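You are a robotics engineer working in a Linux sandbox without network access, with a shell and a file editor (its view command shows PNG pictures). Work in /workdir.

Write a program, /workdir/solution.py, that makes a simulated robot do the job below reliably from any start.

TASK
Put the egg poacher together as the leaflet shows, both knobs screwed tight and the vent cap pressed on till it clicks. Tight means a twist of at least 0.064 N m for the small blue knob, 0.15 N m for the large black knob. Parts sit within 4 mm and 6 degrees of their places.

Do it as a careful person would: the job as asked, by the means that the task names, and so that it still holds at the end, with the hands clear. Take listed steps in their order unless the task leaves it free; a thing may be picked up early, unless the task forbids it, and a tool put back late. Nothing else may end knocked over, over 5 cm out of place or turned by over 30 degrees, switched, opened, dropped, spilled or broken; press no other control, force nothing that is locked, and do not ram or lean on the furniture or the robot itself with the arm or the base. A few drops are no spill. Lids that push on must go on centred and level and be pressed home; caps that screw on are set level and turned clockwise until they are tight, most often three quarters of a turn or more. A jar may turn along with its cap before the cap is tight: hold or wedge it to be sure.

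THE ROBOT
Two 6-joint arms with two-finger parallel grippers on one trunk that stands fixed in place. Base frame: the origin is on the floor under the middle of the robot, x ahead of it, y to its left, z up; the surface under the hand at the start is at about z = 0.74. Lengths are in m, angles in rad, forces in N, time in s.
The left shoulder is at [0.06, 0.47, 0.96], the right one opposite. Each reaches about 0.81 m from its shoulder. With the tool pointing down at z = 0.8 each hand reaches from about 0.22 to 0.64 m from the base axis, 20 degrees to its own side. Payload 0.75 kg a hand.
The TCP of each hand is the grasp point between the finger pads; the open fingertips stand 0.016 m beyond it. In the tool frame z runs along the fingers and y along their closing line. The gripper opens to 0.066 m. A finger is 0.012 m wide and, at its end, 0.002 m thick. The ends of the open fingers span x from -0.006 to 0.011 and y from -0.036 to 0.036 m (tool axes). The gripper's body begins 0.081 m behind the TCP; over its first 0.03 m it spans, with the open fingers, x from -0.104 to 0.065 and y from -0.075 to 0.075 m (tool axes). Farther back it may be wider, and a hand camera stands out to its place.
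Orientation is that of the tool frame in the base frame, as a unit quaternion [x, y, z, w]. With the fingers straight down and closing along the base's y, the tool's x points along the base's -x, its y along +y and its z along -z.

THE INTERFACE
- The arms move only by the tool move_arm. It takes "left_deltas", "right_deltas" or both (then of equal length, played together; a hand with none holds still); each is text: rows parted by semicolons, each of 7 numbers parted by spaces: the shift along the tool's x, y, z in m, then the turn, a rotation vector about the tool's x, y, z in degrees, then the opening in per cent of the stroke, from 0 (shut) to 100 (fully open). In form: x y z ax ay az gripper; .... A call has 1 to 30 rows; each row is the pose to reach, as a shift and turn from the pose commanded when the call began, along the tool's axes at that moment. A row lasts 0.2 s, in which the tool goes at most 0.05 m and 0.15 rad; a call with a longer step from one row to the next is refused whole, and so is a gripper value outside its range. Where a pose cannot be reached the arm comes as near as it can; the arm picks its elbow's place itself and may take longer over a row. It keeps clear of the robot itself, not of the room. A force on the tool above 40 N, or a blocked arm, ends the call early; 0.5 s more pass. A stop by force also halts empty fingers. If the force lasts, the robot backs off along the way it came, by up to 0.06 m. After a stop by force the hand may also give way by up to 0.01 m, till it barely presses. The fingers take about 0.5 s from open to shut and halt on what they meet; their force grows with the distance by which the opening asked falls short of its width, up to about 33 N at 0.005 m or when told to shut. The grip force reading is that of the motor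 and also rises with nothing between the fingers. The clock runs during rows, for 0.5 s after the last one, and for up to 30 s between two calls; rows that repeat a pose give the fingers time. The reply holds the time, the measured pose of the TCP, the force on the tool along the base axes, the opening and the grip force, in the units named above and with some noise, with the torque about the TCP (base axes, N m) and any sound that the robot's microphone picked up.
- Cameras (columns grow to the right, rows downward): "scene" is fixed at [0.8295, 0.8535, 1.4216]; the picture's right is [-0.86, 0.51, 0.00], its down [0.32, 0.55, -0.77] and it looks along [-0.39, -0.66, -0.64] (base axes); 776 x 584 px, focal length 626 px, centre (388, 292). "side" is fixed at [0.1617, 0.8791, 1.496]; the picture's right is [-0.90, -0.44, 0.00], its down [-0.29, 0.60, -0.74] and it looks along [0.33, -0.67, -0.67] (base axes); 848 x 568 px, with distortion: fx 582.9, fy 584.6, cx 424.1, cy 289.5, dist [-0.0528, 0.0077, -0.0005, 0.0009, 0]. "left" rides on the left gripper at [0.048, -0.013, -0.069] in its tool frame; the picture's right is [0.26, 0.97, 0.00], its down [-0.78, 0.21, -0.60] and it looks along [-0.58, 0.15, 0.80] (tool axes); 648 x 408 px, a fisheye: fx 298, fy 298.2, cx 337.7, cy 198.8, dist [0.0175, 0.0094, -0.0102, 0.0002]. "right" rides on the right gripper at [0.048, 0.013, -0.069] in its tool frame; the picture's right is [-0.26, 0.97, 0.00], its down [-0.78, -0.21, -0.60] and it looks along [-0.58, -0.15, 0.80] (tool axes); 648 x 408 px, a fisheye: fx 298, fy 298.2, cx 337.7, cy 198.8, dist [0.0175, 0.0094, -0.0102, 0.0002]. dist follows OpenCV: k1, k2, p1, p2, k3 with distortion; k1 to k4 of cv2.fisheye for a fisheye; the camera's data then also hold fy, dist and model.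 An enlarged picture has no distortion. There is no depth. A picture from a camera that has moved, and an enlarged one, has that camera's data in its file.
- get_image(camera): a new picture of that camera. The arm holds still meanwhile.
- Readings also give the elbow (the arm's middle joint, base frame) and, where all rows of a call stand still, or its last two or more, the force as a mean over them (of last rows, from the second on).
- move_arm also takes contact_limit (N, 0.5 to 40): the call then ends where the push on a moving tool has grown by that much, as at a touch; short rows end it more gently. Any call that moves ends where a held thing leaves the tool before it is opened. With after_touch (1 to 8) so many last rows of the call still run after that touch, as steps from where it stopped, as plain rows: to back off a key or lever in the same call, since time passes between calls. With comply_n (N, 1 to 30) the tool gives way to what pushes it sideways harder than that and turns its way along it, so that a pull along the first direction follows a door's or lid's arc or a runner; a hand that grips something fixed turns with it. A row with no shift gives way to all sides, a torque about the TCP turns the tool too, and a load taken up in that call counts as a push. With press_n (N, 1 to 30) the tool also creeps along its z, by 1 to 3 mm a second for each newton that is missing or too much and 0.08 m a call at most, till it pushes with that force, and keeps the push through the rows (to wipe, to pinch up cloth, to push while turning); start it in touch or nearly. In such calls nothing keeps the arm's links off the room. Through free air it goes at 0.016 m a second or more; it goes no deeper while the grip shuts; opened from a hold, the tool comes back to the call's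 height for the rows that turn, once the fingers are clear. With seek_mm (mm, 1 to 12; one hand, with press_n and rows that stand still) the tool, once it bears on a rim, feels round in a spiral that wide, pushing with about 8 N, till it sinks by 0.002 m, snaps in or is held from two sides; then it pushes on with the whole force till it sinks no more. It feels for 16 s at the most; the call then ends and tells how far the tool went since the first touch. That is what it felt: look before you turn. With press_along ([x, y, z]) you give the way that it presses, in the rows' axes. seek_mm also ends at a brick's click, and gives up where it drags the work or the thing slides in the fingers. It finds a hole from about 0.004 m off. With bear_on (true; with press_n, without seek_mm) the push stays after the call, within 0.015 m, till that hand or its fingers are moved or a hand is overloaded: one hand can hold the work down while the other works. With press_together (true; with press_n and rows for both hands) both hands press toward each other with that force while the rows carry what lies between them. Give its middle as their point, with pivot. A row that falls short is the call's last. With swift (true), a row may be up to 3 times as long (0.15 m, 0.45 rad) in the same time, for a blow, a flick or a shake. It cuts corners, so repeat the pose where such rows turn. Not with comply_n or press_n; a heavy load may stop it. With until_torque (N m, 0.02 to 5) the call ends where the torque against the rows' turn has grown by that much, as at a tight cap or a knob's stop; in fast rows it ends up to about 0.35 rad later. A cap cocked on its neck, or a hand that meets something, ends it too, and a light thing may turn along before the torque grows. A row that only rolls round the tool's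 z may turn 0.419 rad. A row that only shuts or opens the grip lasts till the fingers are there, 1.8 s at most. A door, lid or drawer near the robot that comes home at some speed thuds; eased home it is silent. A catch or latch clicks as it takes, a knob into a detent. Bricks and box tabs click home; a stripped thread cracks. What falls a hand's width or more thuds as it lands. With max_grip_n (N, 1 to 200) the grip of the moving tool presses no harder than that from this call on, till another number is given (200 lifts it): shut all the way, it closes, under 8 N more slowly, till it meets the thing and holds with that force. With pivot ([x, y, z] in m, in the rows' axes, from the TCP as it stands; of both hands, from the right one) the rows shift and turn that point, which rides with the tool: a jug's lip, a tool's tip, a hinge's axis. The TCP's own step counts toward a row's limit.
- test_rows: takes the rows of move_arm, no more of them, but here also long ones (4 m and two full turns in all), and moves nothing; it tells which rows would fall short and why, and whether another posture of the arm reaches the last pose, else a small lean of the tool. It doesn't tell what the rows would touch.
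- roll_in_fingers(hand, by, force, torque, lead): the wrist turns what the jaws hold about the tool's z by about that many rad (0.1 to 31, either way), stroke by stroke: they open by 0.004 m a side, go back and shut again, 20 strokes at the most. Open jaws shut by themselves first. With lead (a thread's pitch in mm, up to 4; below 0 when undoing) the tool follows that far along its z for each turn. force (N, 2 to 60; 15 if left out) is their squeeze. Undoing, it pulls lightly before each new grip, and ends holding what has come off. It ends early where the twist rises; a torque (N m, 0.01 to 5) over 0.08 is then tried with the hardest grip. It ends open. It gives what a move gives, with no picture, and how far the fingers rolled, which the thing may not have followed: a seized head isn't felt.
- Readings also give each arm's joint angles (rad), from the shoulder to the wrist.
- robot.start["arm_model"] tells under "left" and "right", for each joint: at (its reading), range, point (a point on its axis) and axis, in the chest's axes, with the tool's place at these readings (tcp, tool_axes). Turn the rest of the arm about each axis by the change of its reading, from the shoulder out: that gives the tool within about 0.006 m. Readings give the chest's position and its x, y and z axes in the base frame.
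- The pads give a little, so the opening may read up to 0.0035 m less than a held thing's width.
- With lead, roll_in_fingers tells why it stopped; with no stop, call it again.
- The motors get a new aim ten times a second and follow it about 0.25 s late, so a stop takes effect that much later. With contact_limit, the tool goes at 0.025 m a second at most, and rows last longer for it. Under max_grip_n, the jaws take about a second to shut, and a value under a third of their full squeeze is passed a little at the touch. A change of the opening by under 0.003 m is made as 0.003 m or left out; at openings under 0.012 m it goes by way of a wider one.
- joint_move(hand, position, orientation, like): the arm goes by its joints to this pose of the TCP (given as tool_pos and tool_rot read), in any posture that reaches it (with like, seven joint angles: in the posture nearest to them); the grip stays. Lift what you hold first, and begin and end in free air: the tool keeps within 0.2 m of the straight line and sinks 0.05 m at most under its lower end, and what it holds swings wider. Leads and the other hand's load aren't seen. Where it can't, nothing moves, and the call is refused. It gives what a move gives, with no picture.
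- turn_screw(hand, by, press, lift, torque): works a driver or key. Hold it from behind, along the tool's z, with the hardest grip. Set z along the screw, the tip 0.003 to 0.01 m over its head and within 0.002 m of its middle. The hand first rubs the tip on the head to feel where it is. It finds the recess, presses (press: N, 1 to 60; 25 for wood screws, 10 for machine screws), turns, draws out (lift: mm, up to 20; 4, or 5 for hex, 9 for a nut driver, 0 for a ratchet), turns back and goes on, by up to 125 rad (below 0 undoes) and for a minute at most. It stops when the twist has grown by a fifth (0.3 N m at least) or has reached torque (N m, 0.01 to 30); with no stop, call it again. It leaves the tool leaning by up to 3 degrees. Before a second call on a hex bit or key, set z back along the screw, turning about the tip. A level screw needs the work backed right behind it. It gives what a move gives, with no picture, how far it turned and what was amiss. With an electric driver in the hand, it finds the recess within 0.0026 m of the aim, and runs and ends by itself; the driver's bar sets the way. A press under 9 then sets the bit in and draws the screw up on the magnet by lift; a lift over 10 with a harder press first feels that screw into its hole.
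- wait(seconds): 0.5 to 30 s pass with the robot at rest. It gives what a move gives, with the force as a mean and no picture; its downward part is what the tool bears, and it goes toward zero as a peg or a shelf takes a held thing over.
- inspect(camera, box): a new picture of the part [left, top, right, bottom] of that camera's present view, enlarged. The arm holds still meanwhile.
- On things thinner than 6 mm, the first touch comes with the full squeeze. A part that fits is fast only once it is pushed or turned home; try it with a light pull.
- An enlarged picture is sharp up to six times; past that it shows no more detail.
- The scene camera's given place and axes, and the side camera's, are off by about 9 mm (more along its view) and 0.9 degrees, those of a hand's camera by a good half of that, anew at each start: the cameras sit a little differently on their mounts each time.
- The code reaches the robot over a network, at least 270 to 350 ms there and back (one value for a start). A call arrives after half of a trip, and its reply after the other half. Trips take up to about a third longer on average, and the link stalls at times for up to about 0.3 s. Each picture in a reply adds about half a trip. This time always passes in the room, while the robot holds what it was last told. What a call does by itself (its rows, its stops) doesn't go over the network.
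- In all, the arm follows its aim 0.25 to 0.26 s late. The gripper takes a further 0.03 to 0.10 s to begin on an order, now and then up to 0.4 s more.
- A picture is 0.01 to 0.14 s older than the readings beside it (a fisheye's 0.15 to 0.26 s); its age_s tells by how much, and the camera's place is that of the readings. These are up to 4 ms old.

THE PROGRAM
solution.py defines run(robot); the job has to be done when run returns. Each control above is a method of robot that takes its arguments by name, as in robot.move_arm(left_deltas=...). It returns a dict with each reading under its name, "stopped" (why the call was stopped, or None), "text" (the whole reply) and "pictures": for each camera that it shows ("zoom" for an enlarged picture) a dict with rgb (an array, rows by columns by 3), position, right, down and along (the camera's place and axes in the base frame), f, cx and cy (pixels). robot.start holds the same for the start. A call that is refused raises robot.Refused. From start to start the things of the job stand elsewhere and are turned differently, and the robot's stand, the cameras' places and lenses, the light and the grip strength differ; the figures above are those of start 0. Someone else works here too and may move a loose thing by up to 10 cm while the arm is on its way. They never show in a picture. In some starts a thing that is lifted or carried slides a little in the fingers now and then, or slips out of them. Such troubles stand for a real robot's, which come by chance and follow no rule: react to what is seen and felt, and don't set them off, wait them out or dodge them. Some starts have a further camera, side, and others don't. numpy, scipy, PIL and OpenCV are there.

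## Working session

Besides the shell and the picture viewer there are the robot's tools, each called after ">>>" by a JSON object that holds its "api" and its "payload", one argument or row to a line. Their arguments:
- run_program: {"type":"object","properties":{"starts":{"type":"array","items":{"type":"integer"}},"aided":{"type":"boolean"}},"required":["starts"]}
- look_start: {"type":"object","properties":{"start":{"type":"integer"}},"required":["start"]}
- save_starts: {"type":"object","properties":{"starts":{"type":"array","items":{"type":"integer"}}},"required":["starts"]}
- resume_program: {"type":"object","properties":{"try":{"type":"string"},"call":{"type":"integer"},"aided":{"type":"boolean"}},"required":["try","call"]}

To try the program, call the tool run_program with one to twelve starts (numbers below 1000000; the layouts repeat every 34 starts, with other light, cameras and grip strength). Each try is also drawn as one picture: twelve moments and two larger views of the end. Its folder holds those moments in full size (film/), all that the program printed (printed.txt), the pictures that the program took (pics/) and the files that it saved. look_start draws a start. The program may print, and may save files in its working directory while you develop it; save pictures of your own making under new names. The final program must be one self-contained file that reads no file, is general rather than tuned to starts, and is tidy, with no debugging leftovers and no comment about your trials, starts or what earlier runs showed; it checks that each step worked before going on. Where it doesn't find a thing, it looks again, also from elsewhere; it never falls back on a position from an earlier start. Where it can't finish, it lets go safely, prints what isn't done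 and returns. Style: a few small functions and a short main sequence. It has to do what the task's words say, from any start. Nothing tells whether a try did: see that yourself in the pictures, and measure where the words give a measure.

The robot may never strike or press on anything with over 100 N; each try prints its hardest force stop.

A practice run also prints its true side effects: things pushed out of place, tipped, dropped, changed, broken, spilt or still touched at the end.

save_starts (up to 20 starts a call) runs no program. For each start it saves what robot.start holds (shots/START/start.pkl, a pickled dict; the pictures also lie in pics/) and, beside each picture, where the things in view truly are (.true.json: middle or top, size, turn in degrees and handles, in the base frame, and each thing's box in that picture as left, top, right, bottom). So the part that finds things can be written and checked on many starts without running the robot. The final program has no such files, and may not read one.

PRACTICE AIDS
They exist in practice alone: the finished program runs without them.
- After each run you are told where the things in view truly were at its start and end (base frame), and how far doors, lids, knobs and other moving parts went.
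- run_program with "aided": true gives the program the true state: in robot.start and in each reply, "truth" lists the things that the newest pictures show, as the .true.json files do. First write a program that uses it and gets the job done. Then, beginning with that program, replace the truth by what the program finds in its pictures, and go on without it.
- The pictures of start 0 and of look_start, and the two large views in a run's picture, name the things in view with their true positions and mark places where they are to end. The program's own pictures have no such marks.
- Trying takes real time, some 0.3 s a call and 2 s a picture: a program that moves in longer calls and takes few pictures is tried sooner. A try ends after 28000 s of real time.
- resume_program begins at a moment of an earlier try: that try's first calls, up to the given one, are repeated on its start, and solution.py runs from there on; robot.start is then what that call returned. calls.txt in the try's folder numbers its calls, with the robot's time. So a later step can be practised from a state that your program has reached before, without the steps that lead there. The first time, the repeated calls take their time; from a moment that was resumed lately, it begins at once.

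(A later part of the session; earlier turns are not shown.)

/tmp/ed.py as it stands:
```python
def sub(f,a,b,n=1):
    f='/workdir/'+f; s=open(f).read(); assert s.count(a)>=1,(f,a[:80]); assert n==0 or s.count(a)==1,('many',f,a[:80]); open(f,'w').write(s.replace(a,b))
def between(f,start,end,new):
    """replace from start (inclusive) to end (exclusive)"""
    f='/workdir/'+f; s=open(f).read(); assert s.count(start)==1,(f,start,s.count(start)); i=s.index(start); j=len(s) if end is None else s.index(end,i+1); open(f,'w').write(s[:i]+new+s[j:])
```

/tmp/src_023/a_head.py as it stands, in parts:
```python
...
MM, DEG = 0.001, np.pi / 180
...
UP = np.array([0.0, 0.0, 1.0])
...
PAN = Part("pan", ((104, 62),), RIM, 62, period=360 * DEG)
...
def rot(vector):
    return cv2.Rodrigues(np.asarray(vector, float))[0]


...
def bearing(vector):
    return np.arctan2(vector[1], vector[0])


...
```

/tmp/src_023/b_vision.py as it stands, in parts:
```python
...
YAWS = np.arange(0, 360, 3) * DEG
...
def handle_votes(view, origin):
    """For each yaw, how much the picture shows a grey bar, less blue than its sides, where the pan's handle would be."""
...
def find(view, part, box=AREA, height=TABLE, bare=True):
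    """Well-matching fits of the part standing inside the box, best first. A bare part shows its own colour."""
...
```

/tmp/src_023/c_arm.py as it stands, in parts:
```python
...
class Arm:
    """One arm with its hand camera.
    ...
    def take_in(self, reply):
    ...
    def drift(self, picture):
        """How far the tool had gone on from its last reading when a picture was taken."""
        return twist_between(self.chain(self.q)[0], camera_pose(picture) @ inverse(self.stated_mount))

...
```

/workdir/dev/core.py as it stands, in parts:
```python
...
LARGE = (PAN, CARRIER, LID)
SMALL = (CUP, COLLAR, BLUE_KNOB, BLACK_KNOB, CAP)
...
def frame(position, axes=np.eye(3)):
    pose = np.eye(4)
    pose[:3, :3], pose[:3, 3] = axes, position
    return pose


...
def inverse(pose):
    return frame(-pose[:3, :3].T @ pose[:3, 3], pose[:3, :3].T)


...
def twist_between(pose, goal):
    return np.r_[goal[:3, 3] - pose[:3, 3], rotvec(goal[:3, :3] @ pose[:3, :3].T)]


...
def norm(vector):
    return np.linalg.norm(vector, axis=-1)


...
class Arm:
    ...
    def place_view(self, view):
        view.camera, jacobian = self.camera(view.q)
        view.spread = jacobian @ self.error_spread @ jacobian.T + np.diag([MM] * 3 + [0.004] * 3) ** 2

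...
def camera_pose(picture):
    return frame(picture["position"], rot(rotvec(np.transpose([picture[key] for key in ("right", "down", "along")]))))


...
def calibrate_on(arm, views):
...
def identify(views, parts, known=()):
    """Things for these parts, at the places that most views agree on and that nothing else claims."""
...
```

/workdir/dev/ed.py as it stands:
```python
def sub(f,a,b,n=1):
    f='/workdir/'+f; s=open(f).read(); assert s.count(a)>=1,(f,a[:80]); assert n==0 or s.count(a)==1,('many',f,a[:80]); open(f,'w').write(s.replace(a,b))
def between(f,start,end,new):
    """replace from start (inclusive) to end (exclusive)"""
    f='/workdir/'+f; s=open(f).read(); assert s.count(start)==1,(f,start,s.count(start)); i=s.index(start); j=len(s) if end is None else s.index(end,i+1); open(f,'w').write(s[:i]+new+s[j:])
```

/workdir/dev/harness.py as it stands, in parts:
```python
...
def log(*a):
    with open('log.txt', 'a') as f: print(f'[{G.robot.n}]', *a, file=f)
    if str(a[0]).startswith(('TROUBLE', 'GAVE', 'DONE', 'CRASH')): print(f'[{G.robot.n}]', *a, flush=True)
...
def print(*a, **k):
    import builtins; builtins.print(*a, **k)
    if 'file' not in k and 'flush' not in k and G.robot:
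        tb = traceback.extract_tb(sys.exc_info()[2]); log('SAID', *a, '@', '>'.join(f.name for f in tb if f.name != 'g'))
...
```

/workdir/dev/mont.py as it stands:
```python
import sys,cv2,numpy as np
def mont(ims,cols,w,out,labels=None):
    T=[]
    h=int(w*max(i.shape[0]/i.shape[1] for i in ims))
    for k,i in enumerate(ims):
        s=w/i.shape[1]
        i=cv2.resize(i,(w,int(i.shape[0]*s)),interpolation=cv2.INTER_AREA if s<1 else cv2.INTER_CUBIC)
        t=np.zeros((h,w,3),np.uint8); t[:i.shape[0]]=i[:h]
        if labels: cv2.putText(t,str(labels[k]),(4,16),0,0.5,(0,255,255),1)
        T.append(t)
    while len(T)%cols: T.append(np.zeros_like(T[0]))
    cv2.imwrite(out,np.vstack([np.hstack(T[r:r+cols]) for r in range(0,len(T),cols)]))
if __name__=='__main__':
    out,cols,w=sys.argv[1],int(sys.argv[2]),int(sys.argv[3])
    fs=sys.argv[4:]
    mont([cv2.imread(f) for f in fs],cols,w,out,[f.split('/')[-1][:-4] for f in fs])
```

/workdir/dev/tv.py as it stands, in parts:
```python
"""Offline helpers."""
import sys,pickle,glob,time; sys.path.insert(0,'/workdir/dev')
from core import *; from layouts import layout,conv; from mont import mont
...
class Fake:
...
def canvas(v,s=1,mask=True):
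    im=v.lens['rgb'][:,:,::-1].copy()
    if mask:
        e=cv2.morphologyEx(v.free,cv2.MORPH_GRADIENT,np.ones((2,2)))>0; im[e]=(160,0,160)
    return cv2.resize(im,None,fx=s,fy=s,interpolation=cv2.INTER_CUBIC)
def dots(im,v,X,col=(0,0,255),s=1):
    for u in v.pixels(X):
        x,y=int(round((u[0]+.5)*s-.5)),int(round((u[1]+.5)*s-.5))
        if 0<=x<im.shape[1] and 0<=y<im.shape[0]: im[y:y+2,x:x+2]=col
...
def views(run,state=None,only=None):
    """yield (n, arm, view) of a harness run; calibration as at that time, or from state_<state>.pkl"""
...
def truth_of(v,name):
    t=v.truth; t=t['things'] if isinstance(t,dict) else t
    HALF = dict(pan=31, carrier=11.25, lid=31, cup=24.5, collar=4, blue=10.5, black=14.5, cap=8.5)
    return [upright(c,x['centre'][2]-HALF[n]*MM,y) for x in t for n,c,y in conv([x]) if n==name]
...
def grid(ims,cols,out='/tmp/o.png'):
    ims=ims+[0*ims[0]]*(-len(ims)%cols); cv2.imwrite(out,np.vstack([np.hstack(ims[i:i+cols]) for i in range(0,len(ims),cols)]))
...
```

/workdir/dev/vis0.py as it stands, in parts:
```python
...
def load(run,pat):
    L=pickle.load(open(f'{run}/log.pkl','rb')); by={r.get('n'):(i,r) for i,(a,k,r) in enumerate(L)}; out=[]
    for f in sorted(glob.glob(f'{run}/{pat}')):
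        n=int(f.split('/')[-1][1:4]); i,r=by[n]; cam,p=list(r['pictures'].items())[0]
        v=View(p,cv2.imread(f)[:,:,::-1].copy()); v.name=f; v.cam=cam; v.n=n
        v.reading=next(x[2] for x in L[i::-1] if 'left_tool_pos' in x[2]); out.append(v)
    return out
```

```bash
cd /workdir; for s in 205 206 207 209 211 212 213 214 216 217; do echo "== $s"; grep "DROPPED\|FELL\|POSTURE\|RECOVERED\|PICKED\|INSTALLED\|SET ASIDE" runs/025_start$s/log.txt | sed 's/  */ /g; s/\[ /[/g; s/TRUE \[.*//' | awk '/DROPPED/{f=1} f' | head -${N:-9} | cut -c1-130; done
```

```text
== 205
[104] DROPPED carrier 8.0 t 171
[104] FELL carrier [315.5 32. 786. ] err [-3.5 -4. -11.7] yaw -0 TILT 12
== 206
[99] DROPPED carrier 50.0 t 174
[99] FELL carrier [367.7 64.2 740. ] err [3.7 -2.8 -61.8] yaw -0
[113] POSTURE carrier True level 62 tilt 0 head 0 middle [366.3 64. 813.1] 
[113] RECOVERED carrier level 62 err [2.3 -2.9 0.1] yaw -1
[135] PICKED left carrier lean 0
[157] INSTALLED carrier TRUE off seat [0.2 -1.1 -0.2] tilt 0 yaw 0 t 255
[190] PICKED left blue knob lean 0
[236] INSTALLED blue knob TRUE off seat [0. 0. 6.2] tilt 0 t 374
[248] PICKED left cup lean 0
== 207
[93] DROPPED carrier 120.0 t 160
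[93] FELL carrier [398.3 115.1 740. ] err [-39.7 -36.9 -35.8] yaw -0 TILT 22
[108] POSTURE carrier True level 0 tilt 22 head 49 middle [434.1 155.4 786.9] 
[108] RECOVERED carrier level 0 err [-6.6 0.2 0.8] yaw -9 TILT 22
[123] PICKED left carrier lean 2
[142] INSTALLED carrier TRUE off seat [0.8 0.6 -0.2] tilt 0 yaw -1 t 234
[153] PICKED left blue knob lean 0
[184] INSTALLED blue knob TRUE off seat [0. 0. 6.2] tilt 0 t 311
[198] PICKED left cup lean 1
== 209
[142] DROPPED blue knob 3.0 t 248
[142] FELL blue knob [314.6 27.8 800.5] err [-46.4 22.8 12. ] TILT 180
[153] POSTURE blue knob True level 48 tilt 180 head 77 middle [354.7 3.7 798.5] 
[171] PICKED right blue knob lean 0
[180] SET ASIDE blue knob [279.5 -151.4] err [3.5 -0.4 -0.5] TILT 179
[186] POSTURE blue knob True level 0 tilt 180 head 18 middle [279.2 -150.9 749.8] 
[197] PICKED right blue knob lean 38
[207] SET ASIDE blue knob [341.2 -680.5] err [-0.8 -1.5 -0.5] TILT 74
[213] POSTURE blue knob True level 0 tilt 74 head 46 middle [345.3 -678.2 752.3] 
== 211
[93] DROPPED carrier 18.000000000000004 t 158
[93] FELL carrier [311.1 7.7 786. ] err [-5.9 -16.3 -10.7] yaw 1 TILT 13
== 212
[89] DROPPED lid 8.0 t 167
[89] FELL lid [315.1 33.5 796. ] err [3.1 -1.5 -4. ] yaw -3 TILT 9
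[106] RECOVERED lid level 56 err [16.1 -6.2 -8.7] yaw 1 TILT 9
[128] RECOVERED lid level 56 err [15.8 -6.2 -8.9] yaw 0 TILT 9
[152] RECOVERED lid level 56 err [-8.2 2.5 -4.2] yaw 0 TILT 9
[176] POSTURE lid False level 56 tilt 0 head 0 middle [303.8 37.5 827. ] 
[228] POSTURE lid False level 56 tilt 0 head 0 middle [303.8 37.5 827. ] 
[240] POSTURE lid False level 56 tilt 0 head 0 middle [303.8 37.5 827. ] 
[299] POSTURE lid False level 56 tilt 0 head 0 middle [303.8 37.5 827. ] 
== 213
[66] DROPPED lid 50.0 t 125
[66] FELL lid [353.8 -11. 740. ] err [9.8 92. -37. ] yaw -7 TILT 24
[77] POSTURE lid False level 0 tilt 0 head 0 middle [353.8 -11. 771. ] 
[121] POSTURE lid False level 0 tilt 0 head 0 middle [353.8 -11. 771. ] 
[132] POSTURE lid False level 0 tilt 0 head 0 middle [353.8 -11. 771. ] 
[180] POSTURE lid False level 0 tilt 0 head 0 middle [353.8 -11. 771. ] 
[192] POSTURE lid False level 0 tilt 0 head 0 middle [353.8 -11. 771. ] 
[238] POSTURE lid False level 0 tilt 0 head 0 middle [353.8 -11. 771. ] 
[245] POSTURE lid False level 0 tilt 0 head 0 middle [353.8 -11. 771. ] 
== 214
[97] DROPPED lid 130.0 t 170
[97] FELL lid [416.8 -50. 740. ] err [1.8 -2. -37. ] yaw 5 TILT 24
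[110] POSTURE lid False level 0 tilt 0 head 0 middle [416.8 -50. 771. ] 
[152] POSTURE lid False level 0 tilt 0 head 0 middle [416.8 -50. 771. ] 
[161] POSTURE lid False level 0 tilt 0 head 0 middle [416.8 -50. 771. ] 
[199] POSTURE lid False level 0 tilt 0 head 0 middle [416.8 -50. 771. ] 
[206] POSTURE lid False level 0 tilt 0 head 0 middle [416.8 -50. 771. ] 
[242] POSTURE lid False level 0 tilt 0 head 0 middle [416.8 -50. 771. ] 
[249] POSTURE lid False level 0 tilt 0 head 0 middle [416.8 -50. 771. ] 
== 216
[62] DROPPED lid 18.000000000000004 t 120
[62] FELL lid [318.9 45.8 796. ] err [-5.1 10.8 -3. ] yaw 0 TILT 6
== 217
[76] DROPPED lid 90.0 t 140
[76] FELL lid [366.1 -41.7 740. ] err [16.1 73.3 -35. ] yaw -2 TILT 23
[90] POSTURE lid False level 0 tilt 0 head 0 middle [366.1 -41.7 771. ] 
[146] POSTURE lid False level 0 tilt 0 head 0 middle [366.1 -41.7 771. ] 
[160] POSTURE lid False level 0 tilt 0 head 0 middle [366.1 -41.7 771. ] 
[210] POSTURE lid False level 0 tilt 0 head 0 middle [366.1 -41.7 771. ] 
[224] POSTURE lid False level 0 tilt 0 head 0 middle [366.1 -41.7 771. ] 
[282] POSTURE lid False level 0 tilt 0 head 0 middle [366.1 -41.7 771. ] 
[296] POSTURE lid False level 0 tilt 0 head 0 middle [366.1 -41.7 771. ] 
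```

```bash
cd /workdir; grep "DRAGGED\|INSTALLED\|FASTENED\|SKEW\|END\|SAID\|SET ASIDE" runs/025_start186/log.txt | sed 's/  */ /g; s/\[ /[/g' | cut -c1-170; grep "sight . pan" runs/025_start186/log.txt | sed 's/  */ /g; s/\[ /[/g' | head -14 | cut -c1-120; grep "^\[[0-9]*\]    pan" runs/025_start186/log.txt
```

```text
[64] SET ASIDE blue knob [457.2 260.3] err [2.2 -0.7 0.5]
[73] DRAGGED [316.8 29.5] err [1.1 -1.9 0.6] yaw 114
[128] INSTALLED carrier TRUE off seat [0. 0.6 -0.2] tilt 0 yaw 23 t 224
[185] INSTALLED blue knob TRUE off seat [0. 0. 6.2] tilt 0 t 318
[252] SKEW believed 0.7 true 24 pan err [2.3 -2.7 0.7] yaw 113 votes -0.28 6.26
[252] FASTENED carrier [-1. 0.6 -0.2] tilt 0 yaw 24 ; blue [0. 0. 1.2] tilt 0 ; pan [309. 33.4]
[290] INSTALLED cup TRUE off seat [1. -0.5 1.2] tilt 0 yaw -1 t 566
[320] INSTALLED cup TRUE off seat [0.5 1. 1.2] tilt 0 yaw 0 t 615
[373] INSTALLED cup TRUE off seat [0.5 -1. 0.2] tilt 0 yaw -1 t 697
[395] SET ASIDE cup [521.7 229.3] err [3.7 -3.7 0.5] yaw -7
[438] INSTALLED cup TRUE off seat [1. -0.5 0.2] tilt 0 yaw -2 t 801
[475] INSTALLED lid TRUE off seat [0. -0.4 0. ] tilt 0 yaw 113 t 865
[511] INSTALLED collar TRUE off seat [1. 0. 0.] tilt 0 t 931
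[554] INSTALLED black knob TRUE off seat [0. 0. 5.5] tilt 0 t 1020
[620] SKEW believed -1.0 true 110 pan err [1.7 -1.3 -0.4] yaw 111 votes -0.12 2.87
[620] FASTENED cup [0.4 -0.7 0.2] tilt 0 yaw -1 ; carrier [0.4 0.6 -0.2] tilt 0 yaw 23 ; cup [0.3 -0.4 0.2] tilt 0 yaw 0 ; collar [0. 1. 0.] tilt 0 ; blue [0. 0. 1.2] til
[644] SET ASIDE vent cap [611.4 -478.9] err [0.4 -2.9 0.5]
[661] SAID Trying again, as the seat of the vent cap is out of reach. @ persist>assemble>install>set_in>offer>offer>seat_of_load
[718] SAID Trying again, as the vent cap is not as it was. @ persist>assemble>install>check_seated>must_see
[791] SAID Trying again, as no grip reaches the vent cap. @ persist>recover>recover>set_aside>pick
[803] SAID Trying again, as no grip reaches the vent cap. @ persist>recover>recover>set_aside>pick
[815] SAID Trying again, as no grip reaches the vent cap. @ persist>recover>recover>set_aside>pick
[831] SAID Trying again, as no grip reaches the vent cap. @ persist>recover>recover>set_aside>pick
[843] SAID Trying again, as no grip reaches the vent cap. @ persist>recover>recover>set_aside>pick
[857] SAID Trying again, as no grip reaches the vent cap. @ persist>recover>recover>set_aside>pick
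[857] SAID Not done, as the vent cap could not be handled. Not fitted: vent cap. @ run>persist>persist
[859] END t 1664 cup [1.7 -0.3 0.2] tilt 0 yaw -1 ; carrier [0.4 0.7 -0.2] tilt 0 yaw 23 ; cup [0.7 -0.7 0.2] tilt 0 yaw 1 ; collar [0. 0. 0.] tilt 0 ; blue [0. 0. 1.2] t
[67] sight r pan slack 30 True m 0.88 s 0.77 err [0.5 -2.5 0.4] yaw 112 votes 0.96
[73] sight r pan slack 60 True m 0.93 s 0.78 err [1.1 -1.9 0.6] yaw 114 votes 0.02
[81] sight l pan slack 6 True m 0.93 s 0.78 err [2. -3.4 0.7] yaw 114 votes 0.02
[88] sight l pan slack 6 True m 0.82 s 0.82 err [1.6 -2.9 0.8] yaw 114 votes -0.27
[128] sight l pan slack 3 False m 0.05 s 0.34 err [5.8 -4.3 0. ] yaw 113 votes 0.02
[147] sight l pan slack 3 True m 0.84 s 0.39 err [1.7 -3.3 0.5] yaw 113 votes 0.02
[157] sight l pan slack 3 True m 0.81 s 0.38 err [1.9 -3.5 0.6] yaw 113 votes 0.02
[174] sight l pan slack 3 True m 0.89 s 0.38 err [2.5 -3.9 0.5] yaw 113 votes 0.02
[181] sight l pan slack 3 True m 0.90 s 0.38 err [1.9 -4.1 0.5] yaw 113 votes 0.02
[189] sight l pan slack 3 True m 0.81 s 0.50 err [1.6 -3. 0.6] yaw 113 votes 0.02
[250] sight l pan slack 6 True m 0.89 s 0.77 err [2.3 -3.4 0.5] yaw 113 votes 0.02
[250] sight l pan slack 3 True m 0.88 s 0.77 err [2.3 -3.4 0.5] yaw 113 votes 0.02
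[252] sight l pan slack 6 True m 0.81 s 0.81 err [2.3 -2.8 0.7] yaw 113 votes -0.13
[252] sight l pan slack 3 True m 0.82 s 0.81 err [2.3 -2.7 0.7] yaw 113 votes -0.28
[42]    pan err [ 0.3 -2.3  1.4] yaw 110
```

```bash
cd /workdir; for s in 206 207 209; do echo "== $s"; grep "DROPPED\|FELL\|POSTURE\|RECOVERED\|INSTALLED\|SET ASIDE\|MISSED" runs/025_start$s/log.txt | sed 's/  */ /g; s/\[ /[/g; s/head.*//' | awk '/DROPPED (cup|blue)/{f=1} f' | cut -c1-100 | tr '\n' ' ' | sed 's/\[[0-9]*\] DROPPED/\n&/g'; echo; done
```

```text
== 206

[251] DROPPED cup 15.0 t 400 [251] FELL cup [309.9 95.9 762.5] err [-1.1 8.9 -12. ] yaw 0 TILT 35 [265] POSTURE cup True level 28 tilt 35  [288] SET ASIDE cup [311. 209.2] err [3. -1.8 0.5] yaw 179 [299] POSTURE cup True level 0 tilt 0  [299] RECOVERED cup level 0 err [3. -2.7 0.4] yaw 0 
[317] DROPPED cup 20.0 t 503 [317] FELL cup [302.9 102.1 762.5] err [-7.1 17.1 -12. ] yaw 10 TILT 31 [333] POSTURE cup True level 29 tilt 31  [379] SET ASIDE cup [418.1 190.5] err [2.1 -0.5 0.5] yaw -137 [390] POSTURE cup True level 0 tilt 0  [390] RECOVERED cup level 0 err [3.1 -2.5 0.3] yaw 0 [426] INSTALLED cup TRUE off seat [1.4 -0.8 0.2] tilt 0 yaw 1 t 657 
[441] DROPPED cup 10.0 t 684 [441] FELL cup [389.4 39.5 762.5] err [9.4 -8.5 0. ] yaw -5 [457] POSTURE cup True level 22 tilt 0  [457] RECOVERED cup level 22 err [2.7 -3.3 -0.7] yaw -0 
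[493] DROPPED cup 70.0 t 755 [493] FELL cup [449.7 61.5 740. ] err [-15.3 -6.5 0.5] yaw 4 [507] POSTURE cup True level 0 tilt 0  [507] RECOVERED cup level 0 err [2.3 -2.1 0.5] yaw 0 [569] INSTALLED cup TRUE off seat [-0.6 -0.4 0.2] tilt 0 yaw 0 t 865 
[584] DROPPED cup 28.0 t 893 [584] FELL cup [367.1 -7.4 740. ] err [21.1 12.6 -34.5] yaw -7 TILT 50 [598] POSTURE cup False level 0 tilt 0  [645] POSTURE cup True level 28 tilt 50  [679] SET ASIDE cup [452.1 170.6] err [3.1 -1.4 0.5] yaw -77 [690] POSTURE cup True level 0 tilt 0  [690] RECOVERED cup level 0 err [3.1 -2.3 0.2] yaw -1 [729] INSTALLED cup TRUE off seat [0.5 1.3 0.2] tilt 0 yaw 1 t 1121 [792] INSTALLED cup TRUE off seat [0.1 -1.5 0.2] tilt 0 yaw -1 t 1205 
== 207

[201] DROPPED cup 20.0 t 339 [201] FELL cup [316.5 100. 762.5] err [8.5 15. -11. ] yaw -4 TILT 32 [217] POSTURE cup False level 23 tilt 0  [257] POSTURE cup True level 26 tilt 32  [287] SET ASIDE cup [443.2 189.8] err [-4.8 0.8 0.5] yaw 115 [295] POSTURE cup True level 0 tilt 0  [295] RECOVERED cup level 0 err [-5.1 3.7 0.5] yaw -0 
[315] DROPPED cup 14.0 t 511 [315] FELL cup [300.7 103.1 762.5] err [-5.3 16.1 -1. ] yaw -5 [326] POSTURE cup True level 21 tilt 0  [326] RECOVERED cup level 21 err [-4.9 3. -1.6] yaw -0 [366] INSTALLED cup TRUE off seat [0.6 -0.8 0.2] tilt 0 yaw 0 t 587 
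[380] DROPPED cup 35.0 t 611 [380] FELL cup [374.1 81.9 740. ] err [-2.9 5.9 -48.5] yaw -2 [396] POSTURE cup True level 49 tilt 0  [416] SET ASIDE cup [420.8 188.8] err [-4.2 2.8 0.5] yaw 0 [427] POSTURE cup True level 0 tilt 0  [427] RECOVERED cup level 0 err [-5.1 4. 0.4] yaw 1 
[445] DROPPED cup 10.0 t 711 [445] FELL cup [375.8 40.1 762.5] err [3.8 -3.9 0. ] yaw -0 [459] POSTURE cup True level 22 tilt 0  [459] RECOVERED cup level 22 err [-4.5 3.2 -0.2] yaw 0 [509] INSTALLED cup TRUE off seat [-0.6 0.4 0.2] tilt 0 yaw -2 t 796 
[532] DROPPED cup 24.0 t 831 [532] FELL cup [307.1 -36.6 762.5] err [-19.9 -12.6 -12. ] yaw 3 TILT 33 [544] POSTURE cup True level 26 tilt 34  [569] SET ASIDE cup [479.9 178.8] err [-4.1 2.8 0.5] yaw 118 [582] POSTURE cup True level 0 tilt 0  [582] RECOVERED cup level 0 err [-5.6 3.6 0.6] yaw 1 
[602] DROPPED cup 16.0 t 951 [602] FELL cup [270. 30.6 762.5] err [6. 9.6 -13. ] yaw -3 TILT 37 [618] POSTURE cup False level 23 tilt 0  [669] POSTURE cup True level 27 tilt 37  [697] SET ASIDE cup [421.8 190.1] err [-4.2 -1.9 0.5] yaw 8 [708] POSTURE cup True level 0 tilt 0  [708] RECOVERED cup level 0 err [-5.2 3.3 0.3] yaw -0 [747] INSTALLED cup TRUE off seat [-0.2 0.6 0.2] tilt 0 yaw 1 t 1160 [794] INSTALLED cup TRUE off seat [-0.6 -0.2 0.2] tilt 0 yaw 0 t 1232 
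== 209

[142] DROPPED blue knob 3.0 t 248 [142] FELL blue knob [314.6 27.8 800.5] err [-46.4 22.8 12. ] TILT 180 [153] POSTURE blue knob True level 48 tilt 180  [180] SET ASIDE blue knob [279.5 -151.4] err [3.5 -0.4 -0.5] TILT 179 [186] POSTURE blue knob True level 0 tilt 180  [207] SET ASIDE blue knob [341.2 -680.5] err [-0.8 -1.5 -0.5] TILT 74 [213] POSTURE blue knob True level 0 tilt 74  [236] SET ASIDE blue knob [340.5 -693.9] err [2.5 1.1 0.5] [242] POSTURE blue knob True level 0 tilt 0  [242] RECOVERED blue knob level 0 err [3.3 0.1 -0.3] [283] INSTALLED blue knob TRUE off seat [0. 0. 6.2] tilt 0 t 559 
[300] DROPPED cup 16.0 t 589 [300] FELL cup [317.5 78. 762.5] err [5.5 -5. -11. ] yaw 7 TILT 31 [311] POSTURE cup True level 28 tilt 31  [334] SET ASIDE cup [382.7 198.3] err [-6.3 -0.7 0.5] yaw 60 [340] POSTURE cup True level 0 tilt 0  [340] RECOVERED cup level 0 err [-7.1 0.6 -0.1] yaw -1 
[356] DROPPED cup 22.0 t 685 [356] FELL cup [283.1 76.7 762.5] err [-23.9 -6.3 -12. ] yaw -2 TILT 44 [365] POSTURE cup False level 23 tilt 0  [411] POSTURE cup True level 30 tilt 45  [435] SET ASIDE cup [279.8 209.2] err [-0.2 2.2 0.5] yaw -73 [446] POSTURE cup True level 0 tilt 0  [446] RECOVERED cup level 0 err [-7.5 1.2 0. ] yaw 0 [481] INSTALLED cup TRUE off seat [0.7 0. 1.2] tilt 0 yaw 0 t 886 
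[497] DROPPED cup 28.0 t 916 [497] FELL cup [357.6 66.5 740. ] err [-16.4 24.5 -33.5] yaw -4 TILT 42 [506] POSTURE cup False level 0 tilt 0  [552] POSTURE cup True level 29 tilt 42  [575] SET ASIDE cup [491.4 146.4] err [-6.6 -0.6 0.5] yaw -76 [583] POSTURE cup True level 0 tilt 0  [583] RECOVERED cup level 0 err [-6.5 -0.4 0.2] yaw 0 [623] INSTALLED cup TRUE off seat [0. 0.3 1.2] tilt 0 yaw 0 t 1120 [645] SET ASIDE cup [569.7 370.7] err [-7.3 -1.3 0.5] yaw -2 [682] INSTALLED cup TRUE off seat [-0. -0.3 1.2] tilt 0 yaw -1 t 1214 
```

```bash
cd /workdir; export OMP_NUM_THREADS=1; cat > /tmp/pv.py <<'EOF'
import sys; sys.path.insert(0,'/workdir/dev')
from tv import *
run='runs/'+sys.argv[1]; ims=[]
for n,a,v in views(run,state='survey',only=range(0,int(sys.argv[2]))):
    fs=find(v,PAN); t=truth_of(v,'pan')
    if not fs: continue
    f=fs[0]; near=min(1,.25/f.distance)**2; vo=handle_votes(v,f.pose[:3,3])*near
    ty=bearing(t[0][:,0]) if t else 0; k=int(round(ty/DEG/3))%120
    print(n,a.name,'xy',f.xy*1000,'m %.2f d %.2f'%(f.match,f.distance),'best %d %.2f'%(YAWS[vo.argmax()]/DEG,vo.max()),'true %d %.2f'%(ty/DEG,vo[k]),'at75 %.2f'%vo[25])
    im=canvas(v,mask=False); cv2.putText(im,str(n),(5,20),0,.7,(0,0,255),2)
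    for yaw,col in ((ty,(0,255,0)),(75*DEG,(0,0,255))): dots(im,v,f.pose[:3,3]+np.array([[x,0,40] for x in range(130,240,8)])*MM@rot(-yaw*UP),col)
    ims.append(cv2.resize(im,None,fx=.75,fy=.75,interpolation=cv2.INTER_AREA))
grid(ims[:12],3)
EOF
python3 /tmp/pv.py 025_start186 43
```

```text
10 left xy [ 430.7 -134.4] m 0.91 d 0.43 best 0 0.00 true -35 0.00 at75 -0.10Traceback (most recent call last):
  File "/tmp/pv.py", line 4, in <module>
    for n,a,v in views(run,state='survey',only=range(0,int(sys.argv[2]))):
                 ~~~~~^^^^^^^^^^^^^^^^^^^^^^^^^^^^^^^^^^^^^^^^^^^^^^^^^^^
  File "/workdir/dev/tv.py", line 40, in views
    a=A[k['arm']]; p=dict(L[i-1][2]['pictures'][a.name]); p['rgb']=cv2.imread(f"{run}/i{k['view']:04d}.png")[:,:,::-1].copy()
                          ~~~~~~~~~~~~~~~~~~~~~^^^^^^^^
KeyError: 'left'
```

View /tmp/o.png

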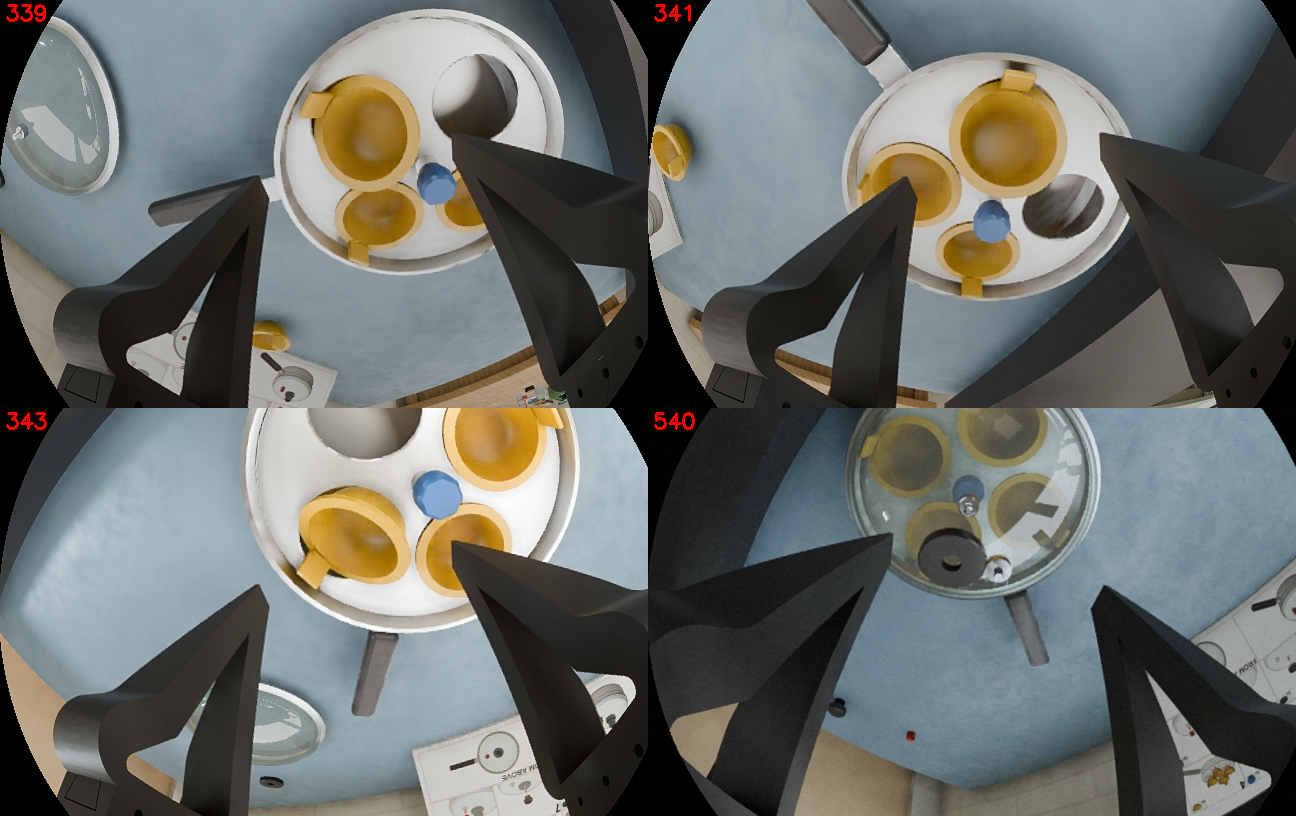

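```bash
cd /workdir; export OMP_NUM_THREADS=1; python3 - <<'EOF'
import sys; sys.path.insert(0,'/workdir/dev')
from ed import *
sub('dev/tv.py',"""            a=A[k['arm']]; p=dict(L[i-1][2]['pictures'][a.name]);""","""            i-=L[i-1][0]=='wait'; a=A[k['arm']]; p=dict(L[i-1][2]['pictures'][a.name]);""")
EOF
cat > /tmp/rt.py <<'EOF'
import sys; sys.path.insert(0,'/workdir/dev')
from tv import *
import collections
for run in sorted(glob.glob('runs/025_*')):
    L=pickle.load(open(run+'/log.pkl','rb')); c=collections.Counter(); w=0; ex=[]
    for name,k,r in L:
        if name=='wait': w+=1
        if name=='note' and 'view' in k: c[w]+=1; w=0
    print(run,sorted(c.items()))
run='runs/025_start186'; L=pickle.load(open(run+'/log.pkl','rb')); r=Fake(16); r.start={**L[0][2],'pictures':{h:{**L[0][2]['pictures'][h],'rgb':r.start['pictures'][h]['rgb']} for h in('left','right')}}
A={h:Arm(r,h) for h in('left','right')}
for name,k,rep in L[1:60]:
    if name in('move_arm','wait'):
        for a in A.values(): a.take_in(rep)
    if name=='get_image': a=A[k['camera']]; print(rep['n'],(a.drift(rep['pictures'][a.name])*1000).round(1),end=' ')
EOF
python3 /tmp/rt.py; echo; python3 /tmp/pv.py 025_start186 43
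```

```text
runs/025_start186 [(0, 115), (1, 23), (3, 20)]
runs/025_start191 [(0, 75), (1, 13), (2, 6), (3, 27)]
runs/025_start205 [(0, 81), (1, 13), (2, 4), (3, 29)]
runs/025_start206 [(0, 97), (1, 21), (2, 3), (3, 35)]
runs/025_start207 [(0, 136), (1, 40), (2, 1), (3, 12)]
runs/025_start209 [(0, 163), (1, 20), (2, 2), (3, 1)]
runs/025_start211 [(0, 85), (1, 24), (2, 1), (3, 17)]
runs/025_start212 [(0, 59), (1, 17), (3, 11)]
runs/025_start213 [(0, 88), (1, 31), (2, 1), (3, 2)]
runs/025_start214 [(0, 114), (1, 15)]
runs/025_start216 [(0, 84), (1, 25), (3, 13)]
runs/025_start217 [(0, 76), (1, 27), (2, 1), (3, 18)]
2 [ 0.   1.3 -0.5 -1.   2.3  0.9] 4 [-0.1  0.5 -0.3  0.4  0.7  0.1] 6 [ 0.3 -1.  -0.2  0.5 -0.2  0.1] 8 [ 1.4  0.   0.2  1.6  0.3 -1. ] 10 [ 0.7 -0.1  0.1 -0.1  0.1  0.4] 12 [ 1.6 -0.3 -0.3  1.  -3.1 -2.4] 14 [ 0.8 -0.7 -0.2  0.8 -0.1  1.1] 16 [-0.3  0.  -0.2 -0.1  1.1  2.9] 18 [-2.2 -0.7 -0.5 -0.2  0.7  1.3] 20 [-1.5 -0.7 -0.1 -0.4  0.1  0.4] 22 [-1.5 -0.8 -0.1 -0.7 -0.8  0.7] 25 [-0.6  0.4  0.   0.4  0.9 -3.8] 28 [ 0.1 -0.1 -0.7  2.4  1.6  0.3] 30 [ 0.6  1.9  0.1  0.7 -1.   0.2] 32 [ 0.2  0.6 -0.3  0.   0.  -0.1] 34 [ 0.6  1.  -0.2 -0.7  0.9  0.8] 36 [ 0.2  0.6 -0.6 -0.9  0.7  3.2] 38 [ 0.4  0.3 -0.5 -0.8  0.4 -4.6] 40 [-0.7 -0.1 -0.7  0.5  1.4 -3.7] 42 [ 0.3 -0.4 -0.2  0.4 -0.5 -0. ] 45 [ 0.7 -0.4 -0.1  0.4 -0.1  1.9] 
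10 left xy [ 430.7 -134.4] m 0.91 d 0.43 best 0 0.00 true -35 0.00 at75 -0.10
28 right xy [ 429.3 -135.4] m 0.89 d 0.42 best 294 0.07 true -35 0.04 at75 0.00
32 right xy [ 428.5 -134.9] m 0.93 d 0.39 best 324 0.16 true -35 0.16 at75 0.00
34 right xy [ 429.3 -134.9] m 0.87 d 0.34 best 306 0.09 true -35 0.01 at75 0.00
36 right xy [ 429.6 -135.1] m 0.92 d 0.39 best 324 0.30 true -35 0.30 at75 0.00
```

View /tmp/o.png

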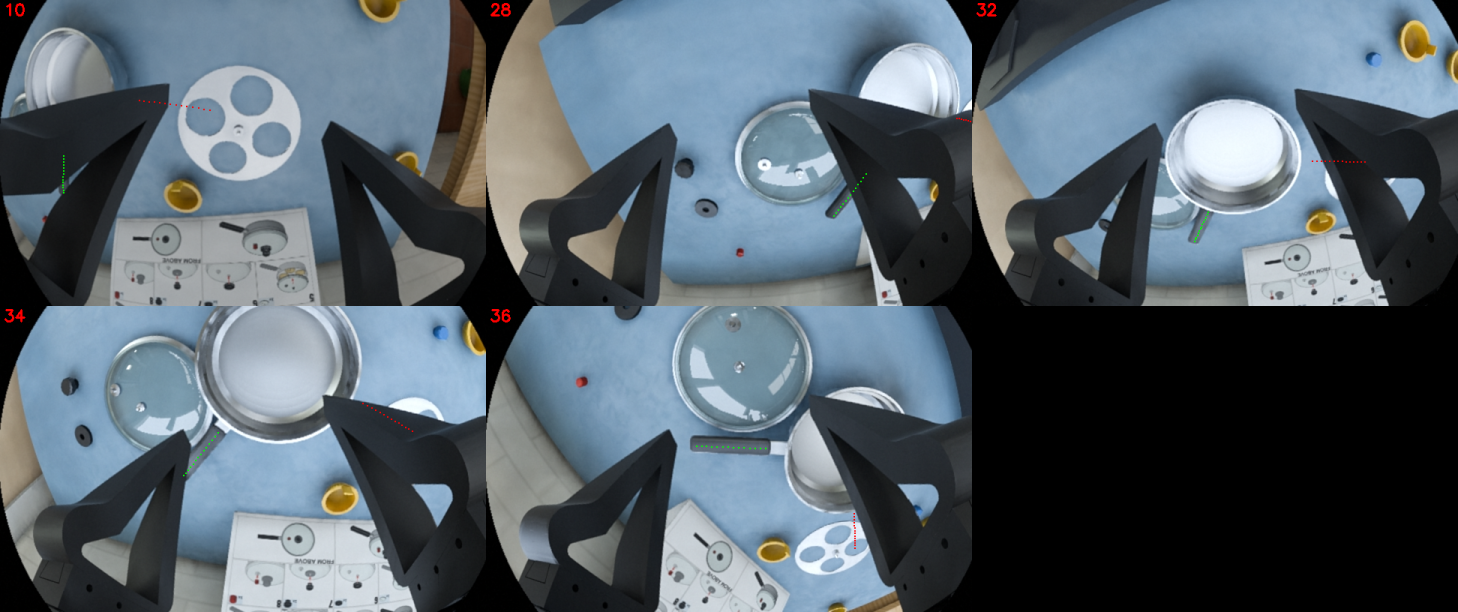

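```bash
cd /workdir; export OMP_NUM_THREADS=1; cat > /tmp/rt2.py <<'EOF'
import sys; sys.path.insert(0,'/workdir/dev')
from tv import *
D=[]
for run in sorted(glob.glob('runs/022_*')+glob.glob('runs/025_*')):
    L=pickle.load(open(run+'/log.pkl','rb')); r=Fake(16); S=L[0][2]
    T=lambda rep,h:frame(rep[h+'_tool_pos'],Rotation.from_quat(rep[h+'_tool_rot']).as_matrix())
    M={h:inverse(T(S,h))@camera_pose(S['pictures'][h]) for h in('left','right')}; last=None
    for name,k,rep in L[1:]:
        if name in('move_arm','wait'): last=rep; ln=name
        if name=='get_image' and last and k['camera'] in M:
            h=k['camera']; d=twist_between(T(last,h),camera_pose(rep['pictures'][h])@inverse(M[h])); D.append((norm(d[:3])*1000,norm(d[3:])*1000,ln=='wait',run[5:],rep['n']))
for w in (0,1):
    a=np.array([d[:2] for d in D if d[2]==w]); print(w,len(a),np.percentile(a,[50,90,99,99.7,100],axis=0).T)
print([(d[3],d[4],round(d[0],1),round(d[1])) for d in D if d[0]>2.5 or d[1]>12][:40])
print(S['left_tool_pos'],S['left_tool_rot'],S['left_joint angles'])
EOF
python3 /tmp/rt2.py; cat > /tmp/sv2.py <<'EOF'
import sys; sys.path.insert(0,'/workdir/dev')
import core; from tv import *
run='runs/'+sys.argv[1]; n1=pickle.load(open(run+'/state_survey.pkl','rb'))['n']; V={}
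for n,a,v in views(run,only=range(n1+1)): v.n=n; V.setdefault(a,[]).append(v)
for a,vs in V.items(): a.error=np.zeros(15); a.error_spread=np.linalg.inv(a.prior); [a.place_view(v) for v in vs]; calibrate_on(a,vs)
real=core.handle_votes
def spy(view,origin):
    r=real(view,origin); print(view.n,origin*1000,'best %d %.2f'%(YAWS[r.argmax()]/DEG,r.max()),'at75 %.2f at-35 %.2f'%(r[25],r[108]),end=' | '); return r
core.handle_votes=spy
th=identify(sum(V.values(),[]),[p for p in LARGE+SMALL for _ in range(p.count)])
print([(t.part.name,(t.xy*1000).round(),round(t.yaw/DEG)) for t in th if t.part in LARGE])
EOF
python3 /tmp/sv2.py 025_start186 | cut -c1-2500;  grep "^\[42\]" runs/025_start186/log.txt
```

```text
0 3203 [[ 0.9  1.7  2.7  4.5  9.5]
 [ 2.5  4.9  8.3 11.  17.7]]
1 677 [[1.4 2.1 2.4 2.5 2.6]
 [2.3 4.3 5.8 6.2 7.5]]
[('022_start170', 575, np.float64(3.7), 6), ('022_start171', 489, np.float64(5.5), 18), ('022_start171', 677, np.float64(2.7), 3), ('022_start181', 278, np.float64(2.7), 1), ('022_start181', 372, np.float64(3.5), 7), ('022_start186', 77, np.float64(3.2), 9), ('022_start191', 54, np.float64(4.0), 12), ('022_start191', 81, np.float64(2.7), 4), ('022_start191', 105, np.float64(2.6), 7), ('022_start191', 107, np.float64(8.8), 7), ('022_start191', 116, np.float64(3.0), 6), ('022_start191', 126, np.float64(3.5), 8), ('022_start191', 129, np.float64(9.5), 7), ('022_start191', 139, np.float64(5.1), 17), ('022_start191', 152, np.float64(4.9), 13), ('022_start191', 159, np.float64(3.0), 10), ('022_start191', 165, np.float64(5.0), 16), ('022_start191', 168, np.float64(3.5), 3), ('022_start191', 172, np.float64(3.1), 5), ('022_start191', 178, np.float64(5.5), 16), ('022_start191', 181, np.float64(4.3), 2), ('022_start191', 183, np.float64(3.2), 4), ('022_start191', 191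, np.float64(4.9), 14), ('022_start193', 113, np.float64(5.5), 13), ('022_start193', 126, np.float64(5.9), 13), ('022_start193', 128, np.float64(3.4), 7), ('022_start193', 451, np.float64(2.6), 2), ('022_start202', 377, np.float64(3.0), 6), ('025_start191', 79, np.float64(3.9), 9), ('025_start205', 158, np.float64(2.7), 3), ('025_start205', 177, np.float64(3.0), 5), ('025_start205', 189, np.float64(2.9), 4), ('025_start205', 250, np.float64(2.5), 4), ('025_start205', 267, np.float64(2.5), 5), ('025_start205', 416, np.float64(3.0), 5), ('025_start205', 479, np.float64(2.7), 6), ('025_start206', 68, np.float64(2.6), 5), ('025_start206', 454, np.float64(2.6), 4), ('025_start206', 502, np.float64(2.5), 7), ('025_start206', 648, np.float64(2.5), 4)]
[0.2638, 0.1204, 1.0857] [0.001, 1.0, 0.005, -0.002] [1.044, 0.171, 0.0, 1.267, -0.002, 1.716, 1.042]
28 [ 429.3 -135.4  741.7] best 294 0.20 at75 0.00 at-35 0.11 | 10 [ 430.7 -134.4  741. ] best 0 0.00 at75 -0.31 at-35 0.00 | 36 [ 429.6 -135.1  740.8] best 324 0.75 at75 0.00 at-35 0.75 | 34 [ 429.3 -134.9  740.8] best 306 0.16 at75 0.00 at-35 0.02 | 32 [ 428.5 -134.9  741.4] best 324 0.40 at75 0.00 at-35 0.40 | 28 [ 429.3 -135.4  741.7] best 294 0.20 at75 0.00 at-35 0.11 | 10 [ 430.7 -134.4  741. ] best 0 0.00 at75 -0.31 at-35 0.00 | 36 [ 429.6 -135.1  740.8] best 324 0.75 at75 0.00 at-35 0.75 | 34 [ 429.3 -134.9  740.8] best 306 0.16 at75 0.00 at-35 0.02 | 32 [ 428.5 -134.9  741.4] best 324 0.40 at75 0.00 at-35 0.40 | 28 [ 429.3 -135.4  741.7] best 294 0.20 at75 0.00 at-35 0.11 | 10 [ 430.7 -134.4  741. ] best 0 0.00 at75 -0.31 at-35 0.00 | 36 [ 429.6 -135.1  740.8] best 324 0.75 at75 0.00 at-35 0.75 | 34 [ 429.3 -134.9  740.8] best 306 0.16 at75 0.00 at-35 0.02 | 32 [ 428.5 -134.9  741.4] best 324 0.40 at75 0.00 at-35 0.40 | 28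 [ 429.3 -135.4  741.7] best 294 0.20 at75 0.00 at-35 0.11 | 10 [ 430.7 -134.4  741. ] best 0 0.00 at75 -0.31 at-35 0.00 | 36 [ 429.6 -135.1  740.8] best 324 0.75 at75 0.00 at-35 0.75 | 34 [ 429.3 -134.9  740.8] best 306 0.16 at75 0.00 at-35 0.02 | 32 [ 428.5 -134.9  741.4] best 324 0.40 at75 0.00 at-35 0.40 | 28 [ 429.3 -135.4  741.7] best 294 0.20 at75 0.00 at-35 0.11 | 10 [ 430.7 -134.4  741. ] best 0 0.00 at75 -0.31 at-35 0.00 | 36 [ 429.6 -135.1  740.8] best 324 0.75 at75 0.00 at-35 0.75 | 34 [ 429.3 -134.9  740.8] best 306 0.16 at75 0.00 at-35 0.02 | 32 [ 428.5 -134.9  741.4] best 324 0.40 at75 0.00 at-35 0.40 | [('carrier', array([539., 125.]), 109), ('pan', array([ 429., -135.]), 75), ('lid', array([ 502., -327.]), -116)]
[42] checkpoint survey
[42]    cup err [ 2.5 -1.9 -0.4] yaw -1
[42]    carrier err [ 2.6 -1.8  0.6] yaw 0
[42]    cup err [ 2.7 -2.1  0.2] yaw -1
[42]    collar err [-0.2 -3.1 -0.3]
[42]    blue knob err [ 3.3 -0.8  0.3]
[42]    black knob err [-0.2 -3.3  0.2]
[42]    cup err [ 3.6 -1.8 -0.7] yaw 0
[42]    cup err [ 1.  -1.9 -0.3] yaw -0
[42]    pan err [ 0.3 -2.3  1.4] yaw 110
[42]    lid err [ 1.1 -1.5 -0.6] yaw 0
[42]    vent cap err [ 0.4 -3.3 -0.7]
```

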